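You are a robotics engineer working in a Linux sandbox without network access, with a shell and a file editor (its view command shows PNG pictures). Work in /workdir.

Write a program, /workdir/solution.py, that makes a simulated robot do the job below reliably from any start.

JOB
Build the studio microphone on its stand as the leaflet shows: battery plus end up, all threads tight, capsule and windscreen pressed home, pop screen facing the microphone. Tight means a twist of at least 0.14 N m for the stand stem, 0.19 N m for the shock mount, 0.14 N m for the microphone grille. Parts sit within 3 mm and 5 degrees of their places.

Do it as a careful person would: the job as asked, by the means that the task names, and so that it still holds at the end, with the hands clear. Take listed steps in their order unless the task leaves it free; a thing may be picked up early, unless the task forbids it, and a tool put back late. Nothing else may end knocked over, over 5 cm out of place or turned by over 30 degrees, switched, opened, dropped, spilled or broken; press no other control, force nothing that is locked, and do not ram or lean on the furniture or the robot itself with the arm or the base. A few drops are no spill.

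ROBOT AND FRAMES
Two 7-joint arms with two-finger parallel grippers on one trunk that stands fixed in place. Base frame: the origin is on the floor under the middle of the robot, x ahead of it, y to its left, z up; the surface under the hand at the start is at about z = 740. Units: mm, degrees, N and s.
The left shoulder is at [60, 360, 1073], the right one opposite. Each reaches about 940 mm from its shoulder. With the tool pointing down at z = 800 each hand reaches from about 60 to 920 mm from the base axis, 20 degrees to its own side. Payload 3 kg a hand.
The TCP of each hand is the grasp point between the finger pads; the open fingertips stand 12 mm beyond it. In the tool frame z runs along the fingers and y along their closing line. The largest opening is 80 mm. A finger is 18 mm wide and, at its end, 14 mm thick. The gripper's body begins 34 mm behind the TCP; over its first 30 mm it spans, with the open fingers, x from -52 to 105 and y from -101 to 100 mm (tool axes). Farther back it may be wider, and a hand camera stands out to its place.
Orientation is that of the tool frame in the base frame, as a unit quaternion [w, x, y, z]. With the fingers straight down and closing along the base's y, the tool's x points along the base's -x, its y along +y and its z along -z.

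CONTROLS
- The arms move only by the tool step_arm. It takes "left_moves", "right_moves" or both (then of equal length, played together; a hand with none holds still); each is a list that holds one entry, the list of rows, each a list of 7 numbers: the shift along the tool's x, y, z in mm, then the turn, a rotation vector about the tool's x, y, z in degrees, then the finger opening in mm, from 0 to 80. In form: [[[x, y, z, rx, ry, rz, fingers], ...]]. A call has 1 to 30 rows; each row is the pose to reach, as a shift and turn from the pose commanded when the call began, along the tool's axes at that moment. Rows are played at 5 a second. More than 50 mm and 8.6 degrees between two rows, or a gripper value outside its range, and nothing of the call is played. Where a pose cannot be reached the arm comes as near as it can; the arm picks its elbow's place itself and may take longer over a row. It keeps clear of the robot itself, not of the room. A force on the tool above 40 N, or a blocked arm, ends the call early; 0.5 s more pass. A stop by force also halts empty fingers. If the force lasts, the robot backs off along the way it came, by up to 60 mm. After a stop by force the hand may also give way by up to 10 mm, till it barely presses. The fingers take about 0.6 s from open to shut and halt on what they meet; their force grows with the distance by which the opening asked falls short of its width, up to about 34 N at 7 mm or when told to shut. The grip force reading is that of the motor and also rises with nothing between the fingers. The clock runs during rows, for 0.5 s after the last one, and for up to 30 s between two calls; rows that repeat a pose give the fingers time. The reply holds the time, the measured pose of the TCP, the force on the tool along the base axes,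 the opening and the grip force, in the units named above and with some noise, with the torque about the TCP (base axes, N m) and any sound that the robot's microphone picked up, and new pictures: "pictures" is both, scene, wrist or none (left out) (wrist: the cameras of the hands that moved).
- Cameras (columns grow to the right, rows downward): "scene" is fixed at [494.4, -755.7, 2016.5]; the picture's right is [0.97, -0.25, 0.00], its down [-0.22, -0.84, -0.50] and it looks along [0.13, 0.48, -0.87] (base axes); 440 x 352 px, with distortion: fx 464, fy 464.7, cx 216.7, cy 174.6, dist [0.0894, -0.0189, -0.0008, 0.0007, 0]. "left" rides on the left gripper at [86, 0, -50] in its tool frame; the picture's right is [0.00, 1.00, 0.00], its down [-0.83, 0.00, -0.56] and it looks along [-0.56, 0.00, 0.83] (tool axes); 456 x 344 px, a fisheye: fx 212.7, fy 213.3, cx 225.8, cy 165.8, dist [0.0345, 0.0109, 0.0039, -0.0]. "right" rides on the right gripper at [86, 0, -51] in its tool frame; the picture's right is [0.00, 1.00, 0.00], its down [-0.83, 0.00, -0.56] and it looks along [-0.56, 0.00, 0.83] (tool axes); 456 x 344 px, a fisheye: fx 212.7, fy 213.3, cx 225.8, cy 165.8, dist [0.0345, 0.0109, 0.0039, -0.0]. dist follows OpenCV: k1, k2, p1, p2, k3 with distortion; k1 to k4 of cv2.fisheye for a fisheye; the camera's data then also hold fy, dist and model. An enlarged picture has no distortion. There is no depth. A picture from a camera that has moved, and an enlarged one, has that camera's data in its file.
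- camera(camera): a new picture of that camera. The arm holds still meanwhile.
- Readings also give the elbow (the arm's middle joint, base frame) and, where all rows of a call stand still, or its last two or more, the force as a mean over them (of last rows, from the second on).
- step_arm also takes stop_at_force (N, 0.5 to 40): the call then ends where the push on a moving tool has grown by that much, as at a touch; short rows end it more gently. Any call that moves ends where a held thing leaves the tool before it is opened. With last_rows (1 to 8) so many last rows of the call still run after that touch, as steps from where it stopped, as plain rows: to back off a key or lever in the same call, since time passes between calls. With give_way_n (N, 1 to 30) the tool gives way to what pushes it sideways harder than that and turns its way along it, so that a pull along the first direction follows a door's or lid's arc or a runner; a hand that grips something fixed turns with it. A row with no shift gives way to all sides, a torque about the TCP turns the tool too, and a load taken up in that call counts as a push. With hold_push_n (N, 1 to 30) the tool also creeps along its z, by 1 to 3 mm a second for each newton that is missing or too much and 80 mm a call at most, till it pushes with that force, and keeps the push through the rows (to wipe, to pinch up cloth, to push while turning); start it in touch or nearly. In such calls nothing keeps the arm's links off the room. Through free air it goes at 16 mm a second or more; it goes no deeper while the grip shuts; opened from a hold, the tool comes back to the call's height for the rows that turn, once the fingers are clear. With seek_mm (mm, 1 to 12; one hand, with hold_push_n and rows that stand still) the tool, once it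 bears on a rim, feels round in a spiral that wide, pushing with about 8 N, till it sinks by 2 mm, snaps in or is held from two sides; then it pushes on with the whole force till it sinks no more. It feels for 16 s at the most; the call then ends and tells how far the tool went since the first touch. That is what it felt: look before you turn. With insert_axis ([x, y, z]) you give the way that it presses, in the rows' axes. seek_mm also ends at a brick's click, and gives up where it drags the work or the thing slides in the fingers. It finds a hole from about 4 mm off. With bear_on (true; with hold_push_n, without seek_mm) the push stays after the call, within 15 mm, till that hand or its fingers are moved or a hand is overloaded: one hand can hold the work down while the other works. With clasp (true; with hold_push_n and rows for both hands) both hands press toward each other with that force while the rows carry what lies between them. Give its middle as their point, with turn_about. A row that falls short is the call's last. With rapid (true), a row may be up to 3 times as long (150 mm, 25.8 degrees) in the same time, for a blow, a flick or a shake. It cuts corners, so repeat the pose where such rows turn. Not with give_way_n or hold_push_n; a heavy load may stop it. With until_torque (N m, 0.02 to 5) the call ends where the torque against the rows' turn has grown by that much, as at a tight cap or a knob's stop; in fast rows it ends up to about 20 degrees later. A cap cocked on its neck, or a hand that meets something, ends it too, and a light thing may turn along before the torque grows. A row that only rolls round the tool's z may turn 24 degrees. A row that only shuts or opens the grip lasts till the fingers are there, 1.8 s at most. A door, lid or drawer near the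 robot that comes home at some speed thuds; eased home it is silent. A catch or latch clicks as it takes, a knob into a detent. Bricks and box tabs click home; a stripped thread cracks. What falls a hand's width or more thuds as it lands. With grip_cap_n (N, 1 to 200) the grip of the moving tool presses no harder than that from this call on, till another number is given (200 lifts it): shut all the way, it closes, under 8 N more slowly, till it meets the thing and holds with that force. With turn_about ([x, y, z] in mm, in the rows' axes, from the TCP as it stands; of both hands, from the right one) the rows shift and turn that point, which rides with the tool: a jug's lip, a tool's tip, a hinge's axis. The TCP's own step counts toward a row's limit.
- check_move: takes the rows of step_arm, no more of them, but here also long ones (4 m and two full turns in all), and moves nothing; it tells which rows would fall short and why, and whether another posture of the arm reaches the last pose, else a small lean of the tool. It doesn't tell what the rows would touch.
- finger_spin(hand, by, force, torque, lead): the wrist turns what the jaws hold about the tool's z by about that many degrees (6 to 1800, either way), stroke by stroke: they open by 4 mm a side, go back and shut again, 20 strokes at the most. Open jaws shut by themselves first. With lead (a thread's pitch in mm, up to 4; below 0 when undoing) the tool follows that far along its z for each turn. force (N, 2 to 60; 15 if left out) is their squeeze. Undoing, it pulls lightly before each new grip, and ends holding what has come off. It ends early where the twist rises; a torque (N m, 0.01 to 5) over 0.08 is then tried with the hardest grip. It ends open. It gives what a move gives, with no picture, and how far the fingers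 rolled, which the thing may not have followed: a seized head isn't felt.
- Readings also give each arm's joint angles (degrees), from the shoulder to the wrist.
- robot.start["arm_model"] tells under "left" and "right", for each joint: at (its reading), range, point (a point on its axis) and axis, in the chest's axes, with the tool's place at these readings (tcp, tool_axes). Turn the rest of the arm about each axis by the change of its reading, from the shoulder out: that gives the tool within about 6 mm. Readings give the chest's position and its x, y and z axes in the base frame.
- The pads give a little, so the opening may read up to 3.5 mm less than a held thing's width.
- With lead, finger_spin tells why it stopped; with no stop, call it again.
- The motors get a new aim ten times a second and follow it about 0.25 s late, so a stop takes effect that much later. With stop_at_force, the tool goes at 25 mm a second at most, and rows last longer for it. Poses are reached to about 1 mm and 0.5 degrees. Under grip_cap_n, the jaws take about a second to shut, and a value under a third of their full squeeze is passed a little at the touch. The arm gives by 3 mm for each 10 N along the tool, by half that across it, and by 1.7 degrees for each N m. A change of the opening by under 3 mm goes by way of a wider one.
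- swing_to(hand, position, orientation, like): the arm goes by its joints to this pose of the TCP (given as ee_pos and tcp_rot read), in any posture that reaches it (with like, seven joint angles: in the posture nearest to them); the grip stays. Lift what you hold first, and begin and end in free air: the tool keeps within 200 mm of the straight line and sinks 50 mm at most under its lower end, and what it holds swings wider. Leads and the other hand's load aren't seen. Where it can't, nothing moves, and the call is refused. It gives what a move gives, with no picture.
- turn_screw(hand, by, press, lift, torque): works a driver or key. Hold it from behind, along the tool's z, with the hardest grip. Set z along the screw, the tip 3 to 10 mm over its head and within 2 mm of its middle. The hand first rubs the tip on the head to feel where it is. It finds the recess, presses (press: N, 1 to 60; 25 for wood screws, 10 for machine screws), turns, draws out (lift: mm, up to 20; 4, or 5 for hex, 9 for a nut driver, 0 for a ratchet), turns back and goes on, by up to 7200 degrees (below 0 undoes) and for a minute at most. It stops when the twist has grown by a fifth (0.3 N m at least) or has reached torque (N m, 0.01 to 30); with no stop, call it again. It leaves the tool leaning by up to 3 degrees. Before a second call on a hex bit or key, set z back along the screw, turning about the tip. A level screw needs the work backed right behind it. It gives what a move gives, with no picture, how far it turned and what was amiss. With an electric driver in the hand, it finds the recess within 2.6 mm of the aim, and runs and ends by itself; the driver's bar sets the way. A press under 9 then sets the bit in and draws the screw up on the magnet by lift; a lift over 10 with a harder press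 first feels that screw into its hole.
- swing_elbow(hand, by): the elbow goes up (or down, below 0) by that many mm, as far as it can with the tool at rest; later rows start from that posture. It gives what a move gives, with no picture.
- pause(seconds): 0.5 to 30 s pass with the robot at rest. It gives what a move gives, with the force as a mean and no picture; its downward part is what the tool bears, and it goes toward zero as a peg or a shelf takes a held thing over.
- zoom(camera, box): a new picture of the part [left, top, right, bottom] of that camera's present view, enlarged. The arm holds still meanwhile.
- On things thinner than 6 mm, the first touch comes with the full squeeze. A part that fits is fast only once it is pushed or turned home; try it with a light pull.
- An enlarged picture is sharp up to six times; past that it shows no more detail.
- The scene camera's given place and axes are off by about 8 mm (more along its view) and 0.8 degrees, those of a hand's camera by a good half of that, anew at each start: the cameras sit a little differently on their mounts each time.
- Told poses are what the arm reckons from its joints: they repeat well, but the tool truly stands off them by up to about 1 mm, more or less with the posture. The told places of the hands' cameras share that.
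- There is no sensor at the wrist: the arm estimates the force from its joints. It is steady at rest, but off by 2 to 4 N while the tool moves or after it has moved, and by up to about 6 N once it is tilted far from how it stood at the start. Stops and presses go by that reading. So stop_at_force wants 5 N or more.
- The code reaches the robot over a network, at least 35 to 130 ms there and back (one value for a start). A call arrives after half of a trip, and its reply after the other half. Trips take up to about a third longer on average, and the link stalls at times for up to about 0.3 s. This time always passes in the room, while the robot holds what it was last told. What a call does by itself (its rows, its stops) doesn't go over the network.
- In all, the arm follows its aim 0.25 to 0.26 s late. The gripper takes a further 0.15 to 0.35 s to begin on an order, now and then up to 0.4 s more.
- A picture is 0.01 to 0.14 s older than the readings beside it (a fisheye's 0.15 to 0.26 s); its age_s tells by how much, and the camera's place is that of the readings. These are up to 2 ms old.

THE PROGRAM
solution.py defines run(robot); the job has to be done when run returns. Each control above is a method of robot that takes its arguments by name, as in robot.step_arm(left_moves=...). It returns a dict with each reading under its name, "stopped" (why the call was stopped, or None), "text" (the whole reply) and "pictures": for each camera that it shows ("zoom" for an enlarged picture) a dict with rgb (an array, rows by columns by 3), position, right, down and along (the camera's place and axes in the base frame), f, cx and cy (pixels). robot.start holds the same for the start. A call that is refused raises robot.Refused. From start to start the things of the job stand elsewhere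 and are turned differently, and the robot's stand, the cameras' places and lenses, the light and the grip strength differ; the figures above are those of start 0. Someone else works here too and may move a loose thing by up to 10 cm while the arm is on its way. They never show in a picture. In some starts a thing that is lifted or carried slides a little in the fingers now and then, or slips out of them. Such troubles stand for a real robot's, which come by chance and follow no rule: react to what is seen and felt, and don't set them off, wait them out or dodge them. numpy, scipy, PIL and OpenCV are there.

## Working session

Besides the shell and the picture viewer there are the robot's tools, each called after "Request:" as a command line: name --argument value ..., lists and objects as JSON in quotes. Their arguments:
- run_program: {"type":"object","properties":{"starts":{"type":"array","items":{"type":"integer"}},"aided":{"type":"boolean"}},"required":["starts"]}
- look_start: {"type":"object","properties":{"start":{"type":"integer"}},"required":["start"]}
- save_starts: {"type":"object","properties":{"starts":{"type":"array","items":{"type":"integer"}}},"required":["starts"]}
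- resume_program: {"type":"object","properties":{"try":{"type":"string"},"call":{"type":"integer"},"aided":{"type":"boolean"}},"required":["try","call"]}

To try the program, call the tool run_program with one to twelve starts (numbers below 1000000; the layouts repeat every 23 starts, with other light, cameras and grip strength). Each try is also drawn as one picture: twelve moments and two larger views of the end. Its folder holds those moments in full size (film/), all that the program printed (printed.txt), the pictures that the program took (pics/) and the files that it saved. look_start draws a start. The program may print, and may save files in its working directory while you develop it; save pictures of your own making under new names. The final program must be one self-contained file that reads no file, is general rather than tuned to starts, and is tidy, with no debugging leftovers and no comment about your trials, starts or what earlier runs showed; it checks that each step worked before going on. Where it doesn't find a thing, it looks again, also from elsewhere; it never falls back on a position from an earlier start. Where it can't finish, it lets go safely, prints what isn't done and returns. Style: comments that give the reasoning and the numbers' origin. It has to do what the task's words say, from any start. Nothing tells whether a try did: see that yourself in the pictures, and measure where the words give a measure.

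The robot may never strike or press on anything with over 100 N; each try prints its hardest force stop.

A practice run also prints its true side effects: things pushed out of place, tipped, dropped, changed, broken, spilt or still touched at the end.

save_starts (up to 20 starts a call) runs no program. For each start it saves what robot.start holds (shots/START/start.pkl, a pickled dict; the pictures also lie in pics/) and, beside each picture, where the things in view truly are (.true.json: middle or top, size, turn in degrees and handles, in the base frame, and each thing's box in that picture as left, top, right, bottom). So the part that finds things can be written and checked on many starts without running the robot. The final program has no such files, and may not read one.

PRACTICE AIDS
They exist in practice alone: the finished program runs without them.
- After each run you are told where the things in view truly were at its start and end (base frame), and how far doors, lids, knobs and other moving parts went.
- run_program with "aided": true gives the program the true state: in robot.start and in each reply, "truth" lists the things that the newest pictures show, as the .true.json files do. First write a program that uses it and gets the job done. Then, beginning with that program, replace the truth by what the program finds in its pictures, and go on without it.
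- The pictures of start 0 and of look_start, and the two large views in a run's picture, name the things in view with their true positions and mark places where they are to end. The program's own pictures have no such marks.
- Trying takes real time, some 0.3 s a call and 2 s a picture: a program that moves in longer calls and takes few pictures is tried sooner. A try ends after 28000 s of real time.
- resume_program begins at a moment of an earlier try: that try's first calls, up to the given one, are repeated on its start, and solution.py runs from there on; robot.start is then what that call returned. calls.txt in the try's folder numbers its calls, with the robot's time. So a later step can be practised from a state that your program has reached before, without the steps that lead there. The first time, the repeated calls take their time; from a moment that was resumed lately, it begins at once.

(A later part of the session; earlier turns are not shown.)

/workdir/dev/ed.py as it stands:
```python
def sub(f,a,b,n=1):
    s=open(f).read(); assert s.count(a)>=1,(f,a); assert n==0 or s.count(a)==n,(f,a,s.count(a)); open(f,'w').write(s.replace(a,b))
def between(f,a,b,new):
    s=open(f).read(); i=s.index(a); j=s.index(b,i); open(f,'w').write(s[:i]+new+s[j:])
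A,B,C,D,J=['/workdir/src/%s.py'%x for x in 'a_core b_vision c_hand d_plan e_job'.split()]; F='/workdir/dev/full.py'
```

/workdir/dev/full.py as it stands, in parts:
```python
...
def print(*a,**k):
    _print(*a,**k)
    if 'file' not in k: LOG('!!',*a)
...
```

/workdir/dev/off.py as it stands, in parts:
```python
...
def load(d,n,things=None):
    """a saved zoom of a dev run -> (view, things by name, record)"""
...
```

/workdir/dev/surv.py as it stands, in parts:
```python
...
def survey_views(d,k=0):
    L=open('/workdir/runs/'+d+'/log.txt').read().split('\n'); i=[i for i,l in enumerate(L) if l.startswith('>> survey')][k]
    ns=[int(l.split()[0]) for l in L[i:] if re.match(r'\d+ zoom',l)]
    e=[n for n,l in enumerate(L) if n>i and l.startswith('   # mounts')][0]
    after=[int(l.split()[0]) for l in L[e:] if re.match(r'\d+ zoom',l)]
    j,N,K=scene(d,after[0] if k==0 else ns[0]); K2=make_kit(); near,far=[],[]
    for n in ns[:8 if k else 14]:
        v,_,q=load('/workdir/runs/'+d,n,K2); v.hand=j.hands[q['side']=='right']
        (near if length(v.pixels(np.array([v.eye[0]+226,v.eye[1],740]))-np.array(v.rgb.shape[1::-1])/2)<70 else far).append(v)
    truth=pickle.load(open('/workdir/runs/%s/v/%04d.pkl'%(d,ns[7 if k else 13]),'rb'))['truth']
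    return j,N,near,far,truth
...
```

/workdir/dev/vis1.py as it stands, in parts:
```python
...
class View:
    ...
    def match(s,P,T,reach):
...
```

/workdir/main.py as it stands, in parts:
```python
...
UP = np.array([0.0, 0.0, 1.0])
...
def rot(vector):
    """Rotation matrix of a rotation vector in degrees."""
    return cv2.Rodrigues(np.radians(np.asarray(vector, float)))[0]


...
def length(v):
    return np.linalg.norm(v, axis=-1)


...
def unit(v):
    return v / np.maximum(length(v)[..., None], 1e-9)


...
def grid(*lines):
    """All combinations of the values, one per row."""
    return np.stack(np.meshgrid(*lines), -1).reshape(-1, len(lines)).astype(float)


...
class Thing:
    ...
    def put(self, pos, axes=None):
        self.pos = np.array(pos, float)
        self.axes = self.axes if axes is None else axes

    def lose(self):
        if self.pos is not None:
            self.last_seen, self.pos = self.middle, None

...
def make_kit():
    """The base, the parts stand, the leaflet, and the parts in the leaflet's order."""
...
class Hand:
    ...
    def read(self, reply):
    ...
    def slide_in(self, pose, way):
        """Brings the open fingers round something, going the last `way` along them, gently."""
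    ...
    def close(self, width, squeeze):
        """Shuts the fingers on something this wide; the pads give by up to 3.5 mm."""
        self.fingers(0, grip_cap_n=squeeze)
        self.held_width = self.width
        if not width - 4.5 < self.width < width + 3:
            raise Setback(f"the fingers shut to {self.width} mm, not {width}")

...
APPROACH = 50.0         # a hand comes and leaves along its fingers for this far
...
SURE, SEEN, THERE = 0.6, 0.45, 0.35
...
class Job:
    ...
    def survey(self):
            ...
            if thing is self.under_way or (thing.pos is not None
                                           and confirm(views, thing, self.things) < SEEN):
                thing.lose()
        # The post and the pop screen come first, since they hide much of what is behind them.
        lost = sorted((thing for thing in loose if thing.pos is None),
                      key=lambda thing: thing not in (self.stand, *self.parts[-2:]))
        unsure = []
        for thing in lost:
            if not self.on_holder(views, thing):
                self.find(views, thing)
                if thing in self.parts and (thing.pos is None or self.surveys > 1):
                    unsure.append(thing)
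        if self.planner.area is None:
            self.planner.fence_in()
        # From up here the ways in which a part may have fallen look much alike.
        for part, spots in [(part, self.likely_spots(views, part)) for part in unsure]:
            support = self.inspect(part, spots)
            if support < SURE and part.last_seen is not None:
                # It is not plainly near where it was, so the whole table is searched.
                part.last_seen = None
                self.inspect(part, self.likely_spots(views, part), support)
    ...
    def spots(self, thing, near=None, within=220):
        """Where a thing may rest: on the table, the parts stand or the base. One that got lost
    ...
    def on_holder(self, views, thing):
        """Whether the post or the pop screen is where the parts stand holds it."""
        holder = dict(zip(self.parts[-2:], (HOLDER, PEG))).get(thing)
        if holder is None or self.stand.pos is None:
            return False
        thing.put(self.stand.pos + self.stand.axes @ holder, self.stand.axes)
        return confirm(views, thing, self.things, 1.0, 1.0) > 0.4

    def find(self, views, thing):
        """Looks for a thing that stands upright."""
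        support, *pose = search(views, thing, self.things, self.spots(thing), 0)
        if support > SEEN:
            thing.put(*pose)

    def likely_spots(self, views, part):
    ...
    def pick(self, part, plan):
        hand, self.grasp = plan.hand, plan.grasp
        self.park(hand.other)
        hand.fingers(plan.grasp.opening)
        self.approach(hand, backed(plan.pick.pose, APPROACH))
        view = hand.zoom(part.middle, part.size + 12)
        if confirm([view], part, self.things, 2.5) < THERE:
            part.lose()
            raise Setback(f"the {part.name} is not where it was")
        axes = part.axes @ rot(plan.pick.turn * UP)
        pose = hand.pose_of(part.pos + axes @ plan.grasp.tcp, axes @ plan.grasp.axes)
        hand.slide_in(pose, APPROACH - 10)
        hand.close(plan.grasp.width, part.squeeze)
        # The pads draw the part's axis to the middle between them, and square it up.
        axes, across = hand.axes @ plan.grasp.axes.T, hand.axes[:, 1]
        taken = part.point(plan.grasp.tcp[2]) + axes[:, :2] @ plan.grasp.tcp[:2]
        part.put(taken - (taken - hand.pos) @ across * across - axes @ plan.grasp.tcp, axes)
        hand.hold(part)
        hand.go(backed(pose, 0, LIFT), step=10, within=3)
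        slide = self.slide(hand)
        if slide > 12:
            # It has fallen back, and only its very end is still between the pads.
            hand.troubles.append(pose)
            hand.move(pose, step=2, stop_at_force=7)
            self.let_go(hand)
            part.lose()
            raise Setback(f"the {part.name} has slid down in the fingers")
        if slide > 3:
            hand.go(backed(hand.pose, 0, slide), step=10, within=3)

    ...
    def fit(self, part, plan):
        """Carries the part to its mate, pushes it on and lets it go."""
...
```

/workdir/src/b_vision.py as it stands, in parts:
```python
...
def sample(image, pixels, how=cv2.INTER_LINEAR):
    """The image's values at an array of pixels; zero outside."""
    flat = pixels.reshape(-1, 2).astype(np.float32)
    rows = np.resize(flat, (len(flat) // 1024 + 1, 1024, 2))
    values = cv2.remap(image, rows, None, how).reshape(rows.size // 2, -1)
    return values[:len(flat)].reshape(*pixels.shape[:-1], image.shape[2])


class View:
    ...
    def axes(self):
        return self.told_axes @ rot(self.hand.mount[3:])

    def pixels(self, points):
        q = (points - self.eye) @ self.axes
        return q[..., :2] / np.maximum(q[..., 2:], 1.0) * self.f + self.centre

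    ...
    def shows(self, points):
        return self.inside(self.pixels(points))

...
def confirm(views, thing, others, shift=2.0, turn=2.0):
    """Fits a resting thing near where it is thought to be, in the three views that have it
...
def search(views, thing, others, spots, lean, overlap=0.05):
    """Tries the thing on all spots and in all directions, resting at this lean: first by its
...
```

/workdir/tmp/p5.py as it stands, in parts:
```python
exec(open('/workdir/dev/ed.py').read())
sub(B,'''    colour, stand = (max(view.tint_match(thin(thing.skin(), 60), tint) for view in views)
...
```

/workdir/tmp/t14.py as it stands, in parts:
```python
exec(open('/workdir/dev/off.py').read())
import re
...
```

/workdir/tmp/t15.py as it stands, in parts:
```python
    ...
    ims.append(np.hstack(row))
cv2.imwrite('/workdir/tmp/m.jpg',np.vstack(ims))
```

```bash
cd /workdir && python3 - <<'E'
exec(open('dev/ed.py').read())
sub(J,'''            if not self.on_holder(views, thing):
                self.find(views, thing)
                if thing in self.parts and (thing.pos is None or self.surveys > 1):
                    unsure.append(thing)
''','''            if not self.on_holder(views, thing):
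                support = self.find(views, thing)
                if thing in self.parts and (support < SURE or self.surveys > 1):
                    unsure.append(thing)
''')
sub(J,'''        """Looks for a thing that stands upright."""
        support, *pose = search(views, thing, self.things, self.spots(thing), 0)
        if support > SEEN:
            thing.put(*pose)
''','''        """Looks for a thing that stands upright, and returns the support of the best fit."""
        support, *pose = search(views, thing, self.things, self.spots(thing), 0)
        if support > SEEN:
            thing.put(*pose)
        return support
''')
sub(J,'''        hand.slide_in(pose, APPROACH - 10)
        hand.close(plan.grasp.width, part.squeeze)
''','''        try:
            hand.slide_in(pose, APPROACH - 10)
            hand.close(plan.grasp.width, part.squeeze)
        except Setback:
            # The part was mistaken, or has been pushed: either way it has to be found anew.
            part.lose()
            raise
''')
E
sleep 500; cat tmp/b1.txt tmp/b2.txt
```

```text
043_start137 old tand 0.81 stem 0.47 !25 ount 0.83 body 0.90 cube 0.93 tery 0.96 ring 0.91 sule 0.81 ille 0.87 reen 0.99 28s
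043_start137 new tand 0.81 stem 0.84 ount 0.83 body 0.90 cube 0.93 tery 0.96 ring 0.91 sule 0.81 ille 0.87 reen 0.99 27s
043_start136 old tand 0.81 stem 0.88 ount 0.80 body 0.86 cube 0.98 tery 0.93 ring 0.92 sule 0.95 ille 0.76 reen 0.99 31s
043_start136 new tand 0.81 stem 0.88 ount 0.80 body 0.86 cube 0.98 tery 0.93 ring 0.92 sule 0.95 ille 0.76 reen 0.99 30s
043_start134 old tand 0.80 stem 0.83 ount 0.81 body 0.90 cube 0.96 tery 0.90 ring 0.91 sule 0.92 ille 0.75 reen 0.99 27s
043_start134 new tand 0.80 stem 0.83 ount 0.81 body 0.90 cube 0.96 tery 0.90 ring 0.91 sule 0.92 ille 0.75 reen 0.99 30s
043_start133 old tand 0.80 stem 0.74 ount 0.81 body 0.90 cube 0.97 tery 0.95 ring 0.92 sule 0.69 ille 0.84 reen 0.99 37s
043_start133 new tand 0.80 stem 0.74 ount 0.81 body 0.90 cube 0.97 tery 0.95 ring 0.92 sule 0.69 ille 0.84 reen 0.99 37s
043_start131 old tand 0.75 stem 0.91 ount 0.80 body 0.93 cube 0.93 tery 0.87 ring 0.86 sule 0.91 ille 0.78 reen 0.98 32s
043_start131 new tand 0.75 stem 0.91 ount 0.80 body 0.93 cube 0.93 tery 0.87 ring 0.86 sule 0.91 ille 0.78 reen 0.98 34s
043_start130 old tand 0.82 stem 0.92 ount 0.83 body 0.91 cube 0.97 tery 0.92 ring 0.93 sule 0.95 ille 0.86 reen 0.99 27s
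043_start130 new tand 0.82 stem 0.92 ount 0.83 body 0.91 cube 0.97 tery 0.92 ring 0.93 sule 0.95 ille 0.86 reen 0.99 26s
042_start127 old tand 0.83 stem 0.82 ount 0.76 body 0.87 cube 0.89 tery 0.93 ring 0.89 sule 0.91 ille 0.73 reen 0.99 27s
042_start127 new tand 0.83 stem 0.82 ount 0.76 body 0.87 cube 0.89 tery 0.93 ring 0.89 sule 0.91 ille 0.73 reen 0.99 25s
042_start125 old tand 0.77 stem 0.83 ount 0.80 body 0.89 cube 0.99 tery 0.93 ring 0.90 sule 0.86 ille 0.74 reen 0.96 28s
042_start125 new tand 0.77 stem 0.83 ount 0.80 body 0.89 cube 0.99 tery 0.93 ring 0.90 sule 0.86 ille 0.74 reen 0.96 28s
042_start124 old tand 0.84 stem 0.80 ount 0.82 body 0.93 cube 0.95 tery 0.90 ring 0.93 sule 0.90 ille 0.85 reen 0.99 24s
042_start124 new tand 0.84 stem 0.80 ount 0.82 body 0.93 cube 0.95 tery 0.90 ring 0.93 sule 0.90 ille 0.85 reen 0.99 26s
042_start123 old tand 0.74 stem 0.91 ount 0.81 body 0.93 cube 0.97 tery 0.88 ring 0.94 sule 0.80 ille 0.83 reen 0.99 39s
042_start123 new tand 0.74 stem 0.91 ount 0.81 body 0.93 cube 0.97 tery 0.88 ring 0.94 sule 0.80 ille 0.83 reen 0.99 43s
042_start121 old tand 0.78 stem 0.77 ount 0.77 body 0.91 cube 0.97 tery 0.85 ring 0.92 sule 0.92 ille 0.76 reen 0.99 38s
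042_start121 new tand 0.78 stem 0.77 ount 0.77 body 0.91 cube 0.97 tery 0.85 ring 0.92 sule 0.92 ille 0.76 reen 0.99 42s
042_start120 old tand 0.73 stem 0.85 ount 0.80 body 0.87 cube 0.91 tery 0.87 ring 0.90 sule 0.91 ille 0.79 reen 0.98 27s
042_start120 new tand 0.73 stem 0.85 ount 0.80 body 0.87 cube 0.91 tery 0.87 ring 0.90 sule 0.91 ille 0.79 reen 0.98 28s
```

```bash
cd /workdir && cat dev/off.py dev/dbg.py; cat dev/full.py dev/common.py; ls dev; sed -n 1,5p runs/041_start92/log.txt; grep -n "^>> " runs/041_start92/log.txt | head -60
```

```text
"""offline helpers"""
import pickle,glob,json,time,sys
exec(open('/workdir/main.py').read())
np.set_printoptions(precision=2,suppress=True,linewidth=200)
TRUE={'stand stem':'stem','shock mount':'shock mount','microphone body':'body','name cube':'name cube','green battery':'battery','orange channel ring':'ring','microphone capsule':'capsule','microphone grille':'grille','red windscreen':'windscreen','square post':'post','pop screen':'pop screen','microphone stand base':'base','microphone parts stand':'parts stand'}
class FH:
    def __init__(s,side,mount): s.side,s.mount=side,mount
def load_views(d):
    H={k:FH(k,d.get('mount',{}).get(k,np.zeros(6))) for k in ('left','right')}; vs=[]
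    for side,pic,gs in d['views']:
        v=View(pic,H[side],[])
        for p,a in gs:
            g=Thing('gripper',gripper_shapes(80)); g.put(p,a); v.grippers.append(g)
        vs.append(v)
    return vs,H
def crop(v,things,others,P,r,size=400):
    c=v.pixels(P); h=r*v.scale(P); k=size/(2*h); M=np.array([[k,0,size/2-k*c[0]],[0,k,size/2-k*c[1]]])
    im=cv2.warpAffine(np.ascontiguousarray((255*(v.rgb[...,::-1]/255.)**.7).astype(np.uint8)),M,(size,size),flags=cv2.INTER_CUBIC)
    for t,col in zip(things,[(0,255,0),(0,0,255),(255,128,0),(0,255,255),(255,0,255)]*4):
        p=v.visible_edges([t],others)[0]
        for u in v.pixels(p): cv2.circle(im,tuple(int(x) for x in np.round((M@[*u,1])*8)),7,col,-1,cv2.LINE_AA,3)
    return np.ascontiguousarray(im[::-1,::-1])
class OH: pass
def load(d,n,things=None):
    """a saved zoom of a dev run -> (view, things by name, record)"""
    q=pickle.load(open('%s/v/%04d.pkl'%(d,n),'rb')); base,stand,leaf,parts=things or make_kit(); O=[base,stand,leaf,*parts]
    for t,(p,a) in zip(O,q['T']): t.pos,t.axes=p,a
    H=q['H'][q['side']=='right']; h=OH(); h.mount,h.table_tint,h.side,h.pos,h.axes=H['mount'],H['table_tint'],q['side'],H['pos'],H['axes']; gs=[]
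    for x in q['H']: g=Thing('gripper',gripper_shapes(round(x['width']))); g.put(x['pos'],x['axes']); gs.append(g)
    if q['side']=='right': gs.reverse()
    return View(dict(q['pic'],rgb=cv2.imdecode(q['png'],1)),h,gs),{t.name:t for t in O},q
exec(open('/workdir/dev/plan_off.py').read().split("if __name__")[0])
def scene(d,n):
    j=Job(RB); K=(j.base,j.stand,j.leaflet,j.parts); v,N,q=load('/workdir/runs/'+d,n,K)
    j.stack[:]=[N[k] for k in q['stack']]; j.planner.area=q['area']; j.planner.walls=[Block(a-h,a+h) for a,h in q['walls']]
    for h,x in zip(j.hands,q['H']): h.mount,h.table_tint=x['mount'],x['table_tint']
    return j,N,K
import sys,os
RESUME=None
PRE=None
_n=[0]; QUIET=[0]; JOB=[None]
def draw(views,things,others,tag):
    ims=[]
    for v in views:
        im=np.ascontiguousarray((255*(v.rgb[...,::-1]/255.)**.7).astype(np.uint8))
        for t,col in zip(things,[(0,255,0),(0,0,255),(255,128,0),(0,255,255),(255,0,255)]*4):
            if t.pos is None: continue
            for u in v.pixels(v.visible_edges([t],others)[0]): cv2.circle(im,tuple(int(x) for x in np.round(u*8)),6,col,-1,cv2.LINE_AA,3)
        ims.append(cv2.resize(np.ascontiguousarray(im[::-1,::-1]),(456,456)))
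    im=np.hstack(ims); cv2.putText(im,tag,(3,30),0,.5,(0,255,255))
    _n[0]+=1; cv2.imwrite('fit_%03d.jpg'%_n[0],im); return 'fit_%03d'%_n[0]
def tr(t):
    q=Count.truth.get(t.name)
    return q and 'true %s z%s yaw %s tilt %s'%(q['centre'],q['foot_top_z'][0],q['yaw'],q['tilt'])
def state(j):
    return dict(n=j.robot.n,T=[(t.pos,t.axes) for t in j.things],H=[dict(mount=h.mount,table_tint=h.table_tint,rest_joints=h.rest_joints,grip=h.grip,pos=h.pos,axes=h.axes,pose=h.pose,width=h.width,held=h.held and h.held.name,held_at=getattr(h,'held_at',None),held_axes=getattr(h,'held_axes',None)) for h in j.hands],stack=[t.name for t in j.stack],surveys=j.surveys,area=j.planner.area,walls=[(w.at,w.half) for w in j.planner.walls])
os.makedirs('v',exist_ok=True)
_zoom=Hand.zoom
def zoom(self,point,radius):
    v=_zoom(self,point,radius); j=JOB[0]; v.n=j.robot.n
    pickle.dump(dict(state(j),side=self.side,png=cv2.imencode('.png',v.rgb)[1],pic=dict(f=v.f,cx=v.centre[0],cy=v.centre[1],position=v.told_eye,right=v.told_axes[:,0],down=v.told_axes[:,1],along=v.told_axes[:,2]),truth=dict(Count.truth)),open('v/%04d.pkl'%v.n,'wb'))
    return v
Hand.zoom=zoom
_settle=settle
def settle(views,slacks,others,*a,**k):
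    s=_settle(views,slacks,others,*a,**k); who=sys._getframe(1).f_code.co_name
    if who=='confirm': who=sys._getframe(2).f_code.co_name
    if who in('align','pick','take_from_the_side','calibrate','slide'):
        f=draw(views,[t for sl in slacks for t in sl.things],others,who)
        LOG('   #',who,f,s,*[(sl.things[0].name,sl.change) for sl in slacks],'shift',views[-1].shift)
        if who=='align':
            p=slacks[0].things[0]; LOG('   # off',p.pos-p.place(p.mouth)[0],'lean %.1f skew %.1f'%(p.lean,p.skew),'held_at',(p.pos-views[0].hand.pos)@views[0].hand.axes-views[0].hand.held_at,tr(p))
    elif who in('check_unmoved','find_on_mate','find_leaflet','in_bore'):
        t=slacks[0].things[0]; LOG('   #',who,t.name,s,t.pos,'%.1f'%t.yaw)
    return s
def hook(name,after=None):
    f=getattr(Job,name)
    def g(self,*a):
        LOG('>>',name,*[getattr(x,'name',None) or getattr(x,'side',None) or (x.hand.side+' cost %.0f pick %s place %s lift %d tcp %s op %d'%(x.cost,x.pick.pose,x.place.pose,x.place.lift,x.grasp.tcp,x.grasp.opening) if isinstance(x,Plan) else '') for x in a],'cpu %.0f'%time.process_time(),time.strftime('%H:%M:%S'))
        r=f(self,*a)
        if after: after(self,r,*a)
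        return r
    setattr(Job,name,g)
def after_survey(j,r):
    for t in j.things: LOG('   #',t.name,t.pos,'yaw %.1f lean %.0f'%(t.yaw,t.lean),tr(t))
    LOG('   # mounts',j.hands[0].mount,j.hands[1].mount)
def after_look(j,views,*a): j.last=views
def after_mate(j,r,hands,p): LOG('   # on mate',draw(j.last,[p,p.mate],j.things,'on mate'),p.pos is not None and ('level %.2f (seat %.1f stop %.1f)'%(p.level,p.seat,p.stop),p.pos-p.place(p.level)[0],'skew %.1f'%p.skew),tr(p),'base',j.base.pos,tr(j.base))
def after_shines(j,r,p): LOG('   # shines',r,tr(p))
def after_inspect(j,r,p,spots,*a):
    LOG('   # inspect',p.name,'%.2f'%r,'spots',*spots,*(('middle',p.middle,'lean %.0f yaw %.0f'%(p.lean,p.yaw),draw(LASTV[0],[p],j.things,'inspect')) if r else ()),tr(p))
LASTV=[None]; _search=search
def search(views,thing,others,spots,lean,*a):
    t0=time.process_time(); r=_search(views,thing,others,spots,lean,*a); LASTV[0]=views
    if sys._getframe(1).f_code.co_name!='find' or JOB[0].surveys>1: LOG('   # search',thing.name,len(views),lean,'%.2f'%r[0],r[1],'%.0fs'%(time.process_time()-t0),[v.n for v in views[:1]])
    return r
hook('inspect',after_inspect); hook('in_bore',after_shines); hook('survey',after_survey); hook('look_at_stack',after_look); hook('find_on_mate',after_mate)
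for n in 'pick fit set_down put_aside withdraw take_from_the_side screw square_up'.split(): hook(n)
hook('slide',lambda j,r,h: LOG('   # slid %.1f'%r))
_tighten=Job.tighten
def tighten(hand,part,squeeze,idle):
    T=[]; st=Hand.step
    def step(s,rows,**k): r=st(s,rows,**k); T.append((s.twist-idle,s.pose[3])); return r
    Hand.step=step
    try: r=_tighten(hand,part,squeeze,idle)
    finally: Hand.step=st
    T=np.array(T)[1:-1]; LOG('   # tighten',part.name,r>part.thread.twist+MARGIN,'idle %.2f'%idle,' '.join('%.2f'%t for t in T[:,0]),'| dyaw',' '.join('%.1f'%t for t in -np.diff(T[:,1]))); return r
Job.tighten=staticmethod(tighten)
_persist=Job.persist
def persist(self,step,*a):
    if step.__name__ in('add','screw') and not self.in_doubt:
        self.hands[0].call('pause',seconds=.5)
        pickle.dump(dict(state(self),start={k:v for k,v in self.robot.start.items()}),open('v/ck_%s_%s.pkl'%(step.__name__,a[0].name.split()[-1]),'wb')); LOG('>> CK',step.__name__,a[0].name,self.robot.n)
    return _persist(self,step,*a)
Job.persist=persist
_print=print
def print(*a,**k):
    _print(*a,**k)
    if 'file' not in k: LOG('!!',*a)
def restore(j,st):
    N={t.name:t for t in j.things}
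    for t,(p,a) in zip(j.things,st['T']): t.pos,t.axes=p,a
    for h,d in zip(j.hands,st['H']):
        for k in('mount','table_tint','rest_joints','grip'): setattr(h,k,d[k])
    j.stack[:]=[N[n] for n in st['stack']]; j.surveys=st['surveys']; j.in_doubt=False
    j.planner.area=st['area']; j.planner.walls=[Block(a-h,a+h) for a,h in st['walls']]
_run=run; _init=Job.__init__
def init(self,robot): _init(self,robot); JOB[0]=self
Job.__init__=init
def run(robot):
    if not RESUME: return _run(Count(robot))
    st=pickle.load(open('/workdir/runs/'+RESUME,'rb')); now=robot.start; robot=Count(robot,st['n']); robot.start=st['start']
    j=Job(robot); restore(j,st)
    for h in j.hands: h.read(now)
    if PRE: PRE(j)
    for p in j.parts:
        if p in j.stack: continue
        j.persist(j.add,p)
        j.stack.append(p); j.restack(); print('in place:',p.name)
    for h in j.hands: j.park(h)

# ---- dev helpers
import pickle, time
TRUE={'stand stem':'stem','shock mount':'shock mount','microphone body':'body','name cube':'name cube','green battery':'battery','orange channel ring':'ring','microphone capsule':'capsule','microphone grille':'grille','red windscreen':'windscreen','square post':'post','pop screen':'pop screen','microphone stand base':'base','microphone parts stand':'parts stand'}
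np.set_printoptions(precision=2,suppress=True,linewidth=200)
def LOG(*a):
    with open('log.txt','a') as o: print(*a,file=o)
class Count:
    truth={}
    def __init__(s,robot,n=0): s._r=robot; s.n=n; s.start=robot.start; s.Refused=robot.Refused; s.take(robot.start)
    def take(s,r):
        for t in r.get('truth') or []: Count.truth[TRUE.get(t['name'],t['name'])]=t
    def __getattr__(s,k):
        f=getattr(s._r,k)
        def g(**kw):
            s.n+=1; r=f(**kw); s.take(r)
            side='right' if 'right_moves' in kw or 'right' in (kw.get('hand'),kw.get('camera')) else 'left'
            ex=[l[:170] for l in r['text'].split('\n') if not l.startswith(('clock','left_','right_','chest','stops so far')) and 'joints allow' not in l]
            if k=='zoom': LOG(s.n,k,side[0])
            elif side+'_ee_pos' in r: LOG(s.n,k[:5],side[0],r['clock'],r[side+'_ee_pos'],'F',r[side+'_force'],'T',r[side+'_torque'][2],'w',r[side+'_width'],[round(j) for j in r[side+'_joint angles']],*ex)
            else: LOG(s.n,k,*ex)
            return r
        return g
al.py
bench.py
common.py
dbg.py
dims.py
dims2.py
dims3.py
dims4.py
drop.py
drops.py
e1.py
e10.py
e11.py
e12.py
e13.py
e14.py
e15.py
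e16.py
e17.py
e2.py
e3.py
e4.py
e5.py
e6.py
e7.py
e8.py
e9.py
ed.py
endcheck.py
exp.py
full.py
leafshots.py
lib0.py
lib1.py
lie_off.py
m.py
mont.py
off.py
onmate.py
plan_off.py
pre1.py
r.py
raw.py
s.py
skew.py
surv.py
t1.py
undo.py
vis1.py
vv.py
>> withdraw cpu 0 06:46:18
1 step_ l 4.6 [399.2, 540.4, 1080.1] F [1.6, 0.8, -1.3] T -0.13 w 80.1 [9, -35, -33, 146, -20, 66, -11]
2 step_ r 7.8 [399.6, -539.6, 1080.2] F [0.1, 0.8, -0.7] T -0.04 w 80.1 [-10, -31, -16, 146, -9, 63, -20]
>> survey cpu 0 06:46:24
3 step_ l 9.6 [561.3, 539.9, 1099.3] F [0.1, 1.1, -1.5] T -0.07 w 80.1 [20, -5, -39, 119, -3, 65, -17]
1:>> withdraw cpu 0 06:46:18
4:>> survey cpu 0 06:46:24
74:>> pick ring left cost 28 pick [739.4  211.27 753.53  70.    -0.  ] place [599.01  46.5  753.5  -45.     0.  ] lift 0 tcp [ 0.   0.  13.5] op 48 cpu 80 06:52:36
86:>> slide left cpu 80 06:53:09
91:>> set_down left   cpu 81 06:53:11
98:>> CK add stem 63
99:>> fit stem right cost 14 pick [698.81  80.57 770.08  80.     0.  ] place [ 740.65 -100.78  795.     40.29    0.  ] lift 0 tcp [ 0.  0. 30.] op 36 cpu 82 06:53:31
100:>> pick stem right cost 14 pick [698.81  80.57 770.08  80.     0.  ] place [ 740.65 -100.78  795.     40.29    0.  ] lift 0 tcp [ 0.  0. 30.] op 36 cpu 82 06:53:31
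112:>> slide right cpu 82 06:53:50
119:>> look_at_stack    cpu 83 06:54:01
125:>> look_at_stack    cpu 84 06:54:08
135:>> find_on_mate  stem cpu 85 06:54:22
136:>> look_at_stack    cpu 85 06:54:22
143:>> screw stem cpu 87 06:54:25
147:>> find_on_mate  stem cpu 87 06:54:34
148:>> look_at_stack    cpu 87 06:54:34
182:>> find_on_mate  stem cpu 88 06:56:32
183:>> look_at_stack    cpu 88 06:56:32
205:>> find_on_mate  stem cpu 88 06:56:57
206:>> look_at_stack    cpu 88 06:56:57
214:>> CK add shock mount 138
215:>> fit shock mount right cost 9 pick [602.85 -81.93 783.83  25.    -0.  ] place [ 741.11 -101.26  848.7    40.21    0.  ] lift 0 tcp [ 0.  0. 44.] op 72 cpu 89 06:57:00
216:>> pick shock mount right cost 9 pick [602.85 -81.93 783.83  25.    -0.  ] place [ 741.11 -101.26  848.7    40.21    0.  ] lift 0 tcp [ 0.  0. 44.] op 72 cpu 89 06:57:00
226:>> slide right cpu 90 06:57:14
233:>> look_at_stack    cpu 91 06:57:26
239:>> look_at_stack    cpu 93 06:57:34
249:>> find_on_mate  shock mount cpu 94 06:57:50
250:>> look_at_stack    cpu 94 06:57:50
257:>> screw shock mount cpu 97 06:57:56
261:>> find_on_mate  shock mount cpu 98 06:58:06
262:>> look_at_stack    cpu 98 06:58:06
296:>> find_on_mate  shock mount cpu 100 07:00:13
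297:>> look_at_stack    cpu 100 07:00:13
332:>> find_on_mate  shock mount cpu 101 07:00:54
333:>> look_at_stack    cpu 101 07:00:54
341:>> CK add body 224
342:>> fit body right cost 19 pick [ 726.9  -403.6   827.74  -60.      0.  ] place [ 741.85 -100.73  905.3    39.93    0.  ] lift 0 tcp [ 0.  0. 88.] op 44 cpu 104 07:01:00
343:>> pick body right cost 19 pick [ 726.9  -403.6   827.74  -60.      0.  ] place [ 741.85 -100.73  905.3    39.93    0.  ] lift 0 tcp [ 0.  0. 88.] op 44 cpu 104 07:01:00
357:>> slide right cpu 105 07:01:15
365:>> look_at_stack    cpu 106 07:01:33
371:>> look_at_stack    cpu 108 07:01:43
381:>> find_on_mate  body cpu 110 07:02:05
382:>> look_at_stack    cpu 110 07:02:05
396:>> CK add name cube 250
397:>> fit name cube left cost 70 pick [826.64  65.16 769.84 -62.19  18.  ] place [ 741.85 -100.73  905.5    -0.07   18.  ] lift 26 tcp [ 0.  0. 30.] op 64 cpu 115 07:02:17
398:>> pick name cube left cost 70 pick [826.64  65.16 769.84 -62.19  18.  ] place [ 741.85 -100.73  905.5    -0.07   18.  ] lift 26 tcp [ 0.  0. 30.] op 64 cpu 115 07:02:17
414:>> slide left cpu 117 07:02:43
421:>> look_at_stack    cpu 118 07:03:00
427:>> look_at_stack    cpu 119 07:03:09
437:>> find_on_mate  name cube cpu 121 07:03:33
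438:>> look_at_stack    cpu 121 07:03:33
462:>> CK add battery 276
463:>> fit battery right cost 20 pick [ 582.07 -192.81  788.91   20.      0.  ] place [741.05 -99.93 946.    39.93   0.  ] lift 24 tcp [ 0.  0. 49.] op 28 cpu 132 07:03:58
464:>> pick battery right cost 20 pick [ 582.07 -192.81  788.91   20.      0.  ] place [741.05 -99.93 946.    39.93   0.  ] lift 24 tcp [ 0.  0. 49.] op 28 cpu 132 07:03:58
484:>> slide right cpu 133 07:04:25
491:>> look_at_stack    cpu 134 07:04:38
497:>> look_at_stack    cpu 135 07:04:45
506:>> find_on_mate  battery cpu 136 07:05:01
507:>> look_at_stack    cpu 136 07:05:01
520:>> in_bore battery cpu 139 07:05:06
```

```bash
cd /workdir && cat dev/drop.py dev/drops.py | head -80; export OMP_NUM_THREADS=1; cat > tmp/t16.py <<'E'
"""cube faces, rectified, from the pick and align pictures of hook runs"""
exec(open('/workdir/dev/off.py').read())
import re
ims=[]; data=[]
for d in sorted(glob.glob('/workdir/runs/04[01]_*')):
    L=open(d+'/log.txt').read().split('\n')
    I=[i for i,l in enumerate(L) if l.startswith('>> pick name cube')]
    if not I: continue
    ns=[int(l.split()[0]) for l in L[I[0]:] if re.match(r'\d+ zoom',l)][:2]; row=[]
    for n in ns:
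        v,N,q=load(d,n); c=N['name cube']; s=confirm([v],c,list(N.values()),2.5)
        sides=[c.axes@rot(a*UP) for a in (0,90,180,270)]
        ax=max(sides,key=lambda a: a[:,0]@unit(v.eye-c.middle))
        u,w=np.meshgrid(np.arange(-25,25,.25),np.arange(15,-15,-.25))
        P=c.middle+25*ax[:,0]+u[...,None]*ax[:,1]+w[...,None]*ax[:,2]
        im=sample(v.image,v.pixels(P)); data.append(sample(v.tints,v.pixels(P)))
        im=np.ascontiguousarray((255*(im[...,::-1]/255)**.7).astype(np.uint8)); cv2.putText(im,'%s %.2f c%.2f'%(d.split('start')[1],s,ax[:,0]@unit(v.eye-c.pos-25*ax[:,0]-15*UP)),(2,10),0,.35,(0,255,255)); row.append(im)
    ims.append(np.hstack(row))
while len(ims)%3: ims.append(0*ims[0])
cv2.imwrite('/workdir/tmp/m.jpg',np.vstack([np.hstack(ims[i:i+3]) for i in range(0,len(ims),3)]))
np.save('/workdir/tmp/faces.npy',np.array(data))
E
python3 tmp/t16.py
```

```text
SQ=12
def run(robot):
    st=pickle.load(open('/workdir/runs/033_start3/v/ck_add_capsule.pkl','rb')); now=robot.start; robot=Count(robot,310); robot.start=st['start']
    L,R=Hand(robot,'left'),Hand(robot,'right'); L.other,R.other=R,L
    for h in (L,R): h.read(now)
    R.close(23.2,SQ); R.go(backed(R.pose,0,30),step=10,within=3)
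    p=R.pose.copy()
    print(R.move(p+[0,0,200,0,0],np.array([790,98,1000,40,26.]),step=35),R.pose,R.width)
    for k in range(2):
        r=robot.camera(camera='scene'); print(r.get('clock'),Count.truth.get('capsule'))

# ---- dev: lets parts fall on purpose, to practise the recovery
DROP={}; SHARE=0.7
_step=Hand.step
def step(self,rows,**k):
    p=self.held
    if p and DROP.get(p.name) and len(rows)>7 and not k:
        n=max(3,int(DROP.pop(p.name)*len(rows))); R=[[float(v) for v in (*r,self.grip if i<n-2 else min(80,self.width+8))] for i,r in enumerate(rows[:n+1])]
        self.held=None; self.call('step_arm',**{self.side+'_moves':[R]}); self.grip=R[-1][-1]; LOG('>> DROP',p.name,'from',p.pos,'at',self.pos)
        p.lose(); p.fallen=True; raise Setback('the %s was let fall'%p.name)
    return _step(self,rows,**k)
Hand.step=step
def build(self):
    rng=np.random.default_rng(int(abs(self.robot.start['left_ee_pos'][0])*1000))
    for i,p in enumerate(self.parts):
        if rng.random()<(SHARE if i>2 else SHARE*.6): DROP[p.name]=rng.uniform(.2,.75)
    LOG('>> DROPS',DROP); keep=dict(DROP); DROP.clear(); awkward=self.persist(self.take_stock); gone=[]
    for part in self.parts:
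        if part.mate in gone: gone.append(part); continue
        awkward=[o for o in awkward if o is not part and not self.persist(self.make_handy,o,np.inf)]
        if part.name in keep: DROP[part.name]=keep[part.name]
        try: self.persist(self.add,part)
        except Setback:
            print('SKIPPED',part.name); gone.append(part); self.under_way=None; self.planner.parts=self.parts=[p for p in self.parts if p is not part]; continue
        self.stack.append(part); self.restack(); print('in place:',part.name)
    for h in self.hands: self.persist(self.park,h)
Job.build=build; TRIES=4Traceback (most recent call last):
  File "/workdir/tmp/t16.py", line 11, in <module>
    v,N,q=load(d,n); c=N['name cube']; s=confirm([v],c,list(N.values()),2.5)
                                         ~~~~~~~^^^^^^^^^^^^^^^^^^^^^^^^^^^^
  File "<string>", line 670, in confirm
  File "<string>", line 670, in <genexpr>
  File "<string>", line 201, in middle
  File "<string>", line 197, in point
TypeError: unsupported operand type(s) for +: 'NoneType' and 'float'
```

View /workdir/tmp/m.jpg

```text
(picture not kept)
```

```bash
cd /workdir && export OMP_NUM_THREADS=1; sed -i 's/I\[0\]:\]/I[-1]:]/' tmp/t16.py && python3 tmp/t16.py; grep -h "inspect name cube\|DROP name cube" runs/03[7-9]*/log.txt runs/04*/log.txt | cut -c1-260
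```

```text
>> inspect name cube  cpu 258 01:13:06
   # inspect name cube True spot [831.4  219.78 754.71] middle [831.54 219.51 754.76] lean 0 yaw 71 fit_023 true [831.0, 219.0, 755.0] z740.0 yaw -19.0 tilt 0
>> DROP name cube from [831.04 218.95 769.03] at [831.1 217.8 918.9]
>> inspect name cube  cpu 291 01:15:54
   # inspect name cube True spot [831.96 220.81 754.75] middle [832.21 220.97 754.7 ] lean 0 yaw 71 fit_026 true [832.0, 220.0, 755.0] z740.0 yaw -19.0 tilt 0
>> DROP name cube from [645.04  83.72 769.9 ] at [697.5  72.3 933.5]
>> inspect name cube  cpu 257 01:13:49
   # inspect name cube True spot [685.12  74.84 754.96] middle [684.1   73.69 754.92] lean 0 yaw 79 fit_023 true [685.0, 75.0, 755.0] z740.0 yaw 79.0 tilt 0
>> DROP name cube from [635.22 278.43 770.15] at [677.9 168.1 800.7]
>> inspect name cube  cpu 346 01:17:30
   # inspect name cube True spot [658.91 207.97 755.02] middle [659.12 208.12 754.85] lean 0 yaw 73 fit_027 true [659.0, 209.0, 755.0] z740.0 yaw 73.0 tilt 0
>> inspect name cube  cpu 162 03:10:21
   # inspect name cube True spot [846.25 309.63 754.85] middle [847.16 309.25 754.67] lean 0 yaw 46 fit_020 true [848.0, 308.0, 755.0] z740.0 yaw -44.0 tilt 0
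>> inspect name cube  cpu 168 03:11:20
   # inspect name cube True spot [846.04 192.18 754.84] middle [845.77 192.88 754.85] lean 0 yaw 21 fit_020 true [846.0, 194.0, 755.0] z740.0 yaw -159.0 tilt 0
>> inspect name cube  cpu 118 04:33:13
   # inspect name cube True spot [881.89 336.36 754.73] middle [883.48 336.06 754.55] lean 0 yaw 68 fit_026 true [883.0, 337.0, 755.0] z740.0 yaw -112.0 tilt 0
>> inspect name cube  cpu 104 05:38:58
   # inspect name cube True spot [805.88 339.59 754.77] middle [806.3  338.92 754.77] lean 0 yaw 21 fit_026 true [806.0, 339.0, 755.0] z740.0 yaw 20.0 tilt 0
>> inspect name cube  cpu 133 05:36:04
   # inspect name cube True spot [599.19 316.1  754.96] middle [599.58 316.77 754.5 ] lean 0 yaw 56 fit_018 true [600.0, 317.0, 755.0] z740.0 yaw 56.0 tilt 0
```

View /workdir/tmp/m.jpg

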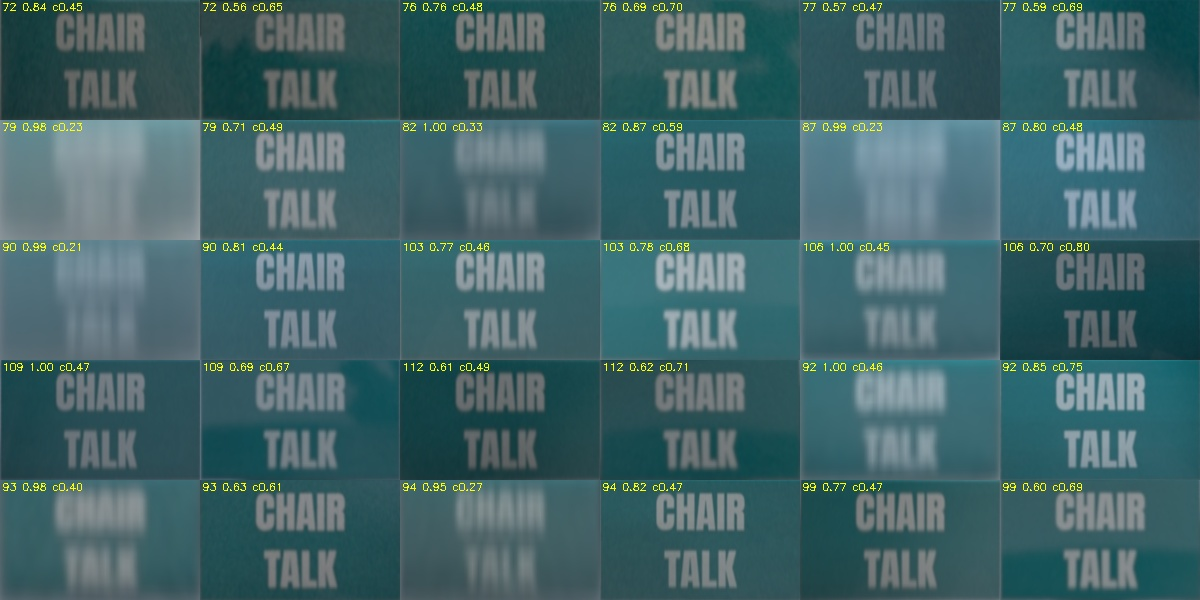

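```bash
cd /workdir && export OMP_NUM_THREADS=1; cat > tmp/t17.py <<'E'
exec(open('/workdir/dev/off.py').read())
import re
def upper_line_longer(view, cube):
    faces = [cube.axes @ rot(turn * UP) for turn in range(0, 360, 90)]
    face = max(faces, key=lambda axes: axes[:, 0] @ (view.eye - cube.middle))
    spots = grid([25], [-12.7, -10.2, 10.2, 12.7], np.r_[-10:-3, 4:11])
    red = np.log(sample(view.image, view.pixels(cube.middle + spots @ face.T))[:, 0] + 8)
    return 4 * np.mean(red * np.sign(spots[:, 2]) * np.sign(11.5 - np.abs(spots[:, 1])))
for d in sorted(glob.glob('/workdir/runs/03[789]_*')+glob.glob('/workdir/runs/04[01]_*')):
    L=open(d+'/log.txt').read().split('\n')
    for tag,cnt in (('>> inspect name cube',3),('>> survey',14)):
      for i in [i for i,l in enumerate(L) if l.startswith(tag)][:3 if cnt==3 else 1]:
        ns=[int(l.split()[0]) for l in L[i:] if re.match(r'\d+ zoom',l)]
        try:
            if cnt==3: later=ns[3]
            else:
                e=[n for n,l in enumerate(L) if l.startswith('   # mounts')][0]; later=[int(l.split()[0]) for l in L[e:] if re.match(r'\d+ zoom',l)][0]
            K=make_kit(); vs=[load(d,n,K)[0] for n in ns[:cnt]]; _,N,q=load(d,later,K)
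        except Exception as e: continue
        for v in vs: H=q['H'][v.hand.side=='right']; v.hand.mount,v.hand.table_tint=H['mount'],H['table_tint']
        c=N['name cube']
        if c.pos is None: continue
        s=confirm(vs,c,list(N.values()),2.5)
        vs=sorted((v for v in vs if v.shows(c.middle)),key=lambda v: length(v.pixels(c.middle)-v.centre))[:3]
        m=[upper_line_longer(v,c) for v in vs]
        print(d[-12:],tag[3:10],'%.2f'%s,np.array(m),'%.2f'%sum(m),flush=True)
E
timeout 500 python3 tmp/t17.py; cat tmp/b1.txt tmp/b2.txt | grep new | cut -c1-140
```

```text
/037_start10 inspect 0.00 [] 0.00
/037_start10 inspect 0.00 [] 0.00
/037_start10 survey 0.98 [0.13 0.15 0.17] 0.45
/037_start12 inspect 0.00 [] 0.00
/037_start12 survey 0.99 [0.53 0.6  0.7 ] 1.83
s/037_start6 survey 1.00 [0.   0.32 0.  ] 0.32
s/037_start8 inspect 0.00 [] 0.00
s/037_start8 survey 0.99 [0.17 0.13 0.34] 0.64
/038_start10 survey 0.98 [0.13 0.17 0.2 ] 0.49
/038_start13 inspect 0.95 [1.05 0.5  0.77] 2.32
/038_start13 survey 0.99 [0.16 0.28 0.34] 0.78
/038_start15 survey 0.96 [0.18 0.23] 0.41
/038_start16 inspect 0.98 [0.79 0.68 1.15] 2.62
/038_start16 survey 0.95 [0.34 0.41 0.23] 0.98
/038_start20 survey 0.93 [0.27 0.31 0.04] 0.62
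/038_start22 survey 0.94 [0.21 0.24 0.29] 0.74
s/038_start5 survey 0.93 [ 0.36 -0.04 -0.07] 0.25
/039_start10 survey 0.98 [0.13 0.17 0.15] 0.45
/039_start11 survey 0.99 [0.36 0.22 0.55] 1.13
/039_start12 survey 0.99 [0.72 0.48 0.76] 1.96
/039_start14 inspect 0.93 [1.23 1.3  0.93] 3.46
/039_start14 survey 0.94 [0.11 0.1  0.14] 0.36
/039_start18 survey 0.93 [0.28 0.33 0.15] 0.76
/039_start19 survey 0.94 [0.14 0.27 0.15] 0.56
s/039_start6 survey 1.00 [0.   0.29 0.  ] 0.29
s/039_start8 survey 0.99 [0.31 0.12 0.33] 0.76
/040_start72 survey 0.90 [ 0.27  0.01 -0.14] 0.14
/040_start76 inspect 0.94 [1.17 1.1  0.72] 2.99
/040_start76 survey 0.92 [0.14 0.25 0.11] 0.50
/040_start77 inspect 0.95 [0.94 0.94 1.22] 3.10
/040_start77 survey 0.99 [0.19 0.14 0.4 ] 0.74
/040_start79 survey 0.99 [0.1  0.18 0.19] 0.47
/040_start80 survey 0.97 [0.14 0.1  0.25] 0.49
/040_start82 survey 0.98 [0.1  0.16 0.19] 0.44
/040_start87 survey 0.93 [0.24 0.31 0.24] 0.78
/040_start90 survey 0.98 [0.15 0.35 0.3 ] 0.80
041_start103 survey 0.99 [0.18 0.09 0.28] 0.55
041_start106 survey 0.94 [0.18 0.26 0.13] 0.57
041_start109 survey 0.99 [0.17 0.24 0.36] 0.77
041_start112 survey 0.91 [0.13 0.19 0.11] 0.44
/041_start92 survey 0.93 [0.17 0.18 0.31] 0.65
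/041_start93 survey 0.95 [0.11 0.14 0.06] 0.32
/041_start94 survey 0.97 [0.42 0.47 0.2 ] 1.08
/041_start99 survey 0.91 [0.17 0.29 0.05] 0.51
043_start137 new tand 0.81 stem 0.84 ount 0.83 body 0.90 cube 0.93 tery 0.96 ring 0.91 sule 0.81 ille 0.87 reen 0.99 27s
043_start136 new tand 0.81 stem 0.88 ount 0.80 body 0.86 cube 0.98 tery 0.93 ring 0.92 sule 0.95 ille 0.76 reen 0.99 30s
043_start134 new tand 0.80 stem 0.83 ount 0.81 body 0.90 cube 0.96 tery 0.90 ring 0.91 sule 0.92 ille 0.75 reen 0.99 30s
043_start133 new tand 0.80 stem 0.74 ount 0.81 body 0.90 cube 0.97 tery 0.95 ring 0.92 sule 0.69 ille 0.84 reen 0.99 37s
043_start131 new tand 0.75 stem 0.91 ount 0.80 body 0.93 cube 0.93 tery 0.87 ring 0.86 sule 0.91 ille 0.78 reen 0.98 34s
043_start130 new tand 0.82 stem 0.92 ount 0.83 body 0.91 cube 0.97 tery 0.92 ring 0.93 sule 0.95 ille 0.86 reen 0.99 26s
043_start128 new tand 0.78 stem 0.97 ount 0.82 body 0.94 cube 0.99 !6 tery 0.96 ring 0.91 sule 0.93 ille 0.66 !6 reen 0.97 27s
042_start127 new tand 0.83 stem 0.82 ount 0.76 body 0.87 cube 0.89 tery 0.93 ring 0.89 sule 0.91 ille 0.73 reen 0.99 25s
042_start125 new tand 0.77 stem 0.83 ount 0.80 body 0.89 cube 0.99 tery 0.93 ring 0.90 sule 0.86 ille 0.74 reen 0.96 28s
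042_start124 new tand 0.84 stem 0.80 ount 0.82 body 0.93 cube 0.95 tery 0.90 ring 0.93 sule 0.90 ille 0.85 reen 0.99 26s
042_start123 new tand 0.74 stem 0.91 ount 0.81 body 0.93 cube 0.97 tery 0.88 ring 0.94 sule 0.80 ille 0.83 reen 0.99 43s
042_start121 new tand 0.78 stem 0.77 ount 0.77 body 0.91 cube 0.97 tery 0.85 ring 0.92 sule 0.92 ille 0.76 reen 0.99 42s
042_start120 new tand 0.73 stem 0.85 ount 0.80 body 0.87 cube 0.91 tery 0.87 ring 0.90 sule 0.91 ille 0.79 reen 0.98 28s
042_start119 new tand 0.84 stem 0.85 ount 0.80 body 0.91 cube 0.97 tery 0.93 ring 0.92 sule 0.92 ille 0.83 reen 0.98 34s
```

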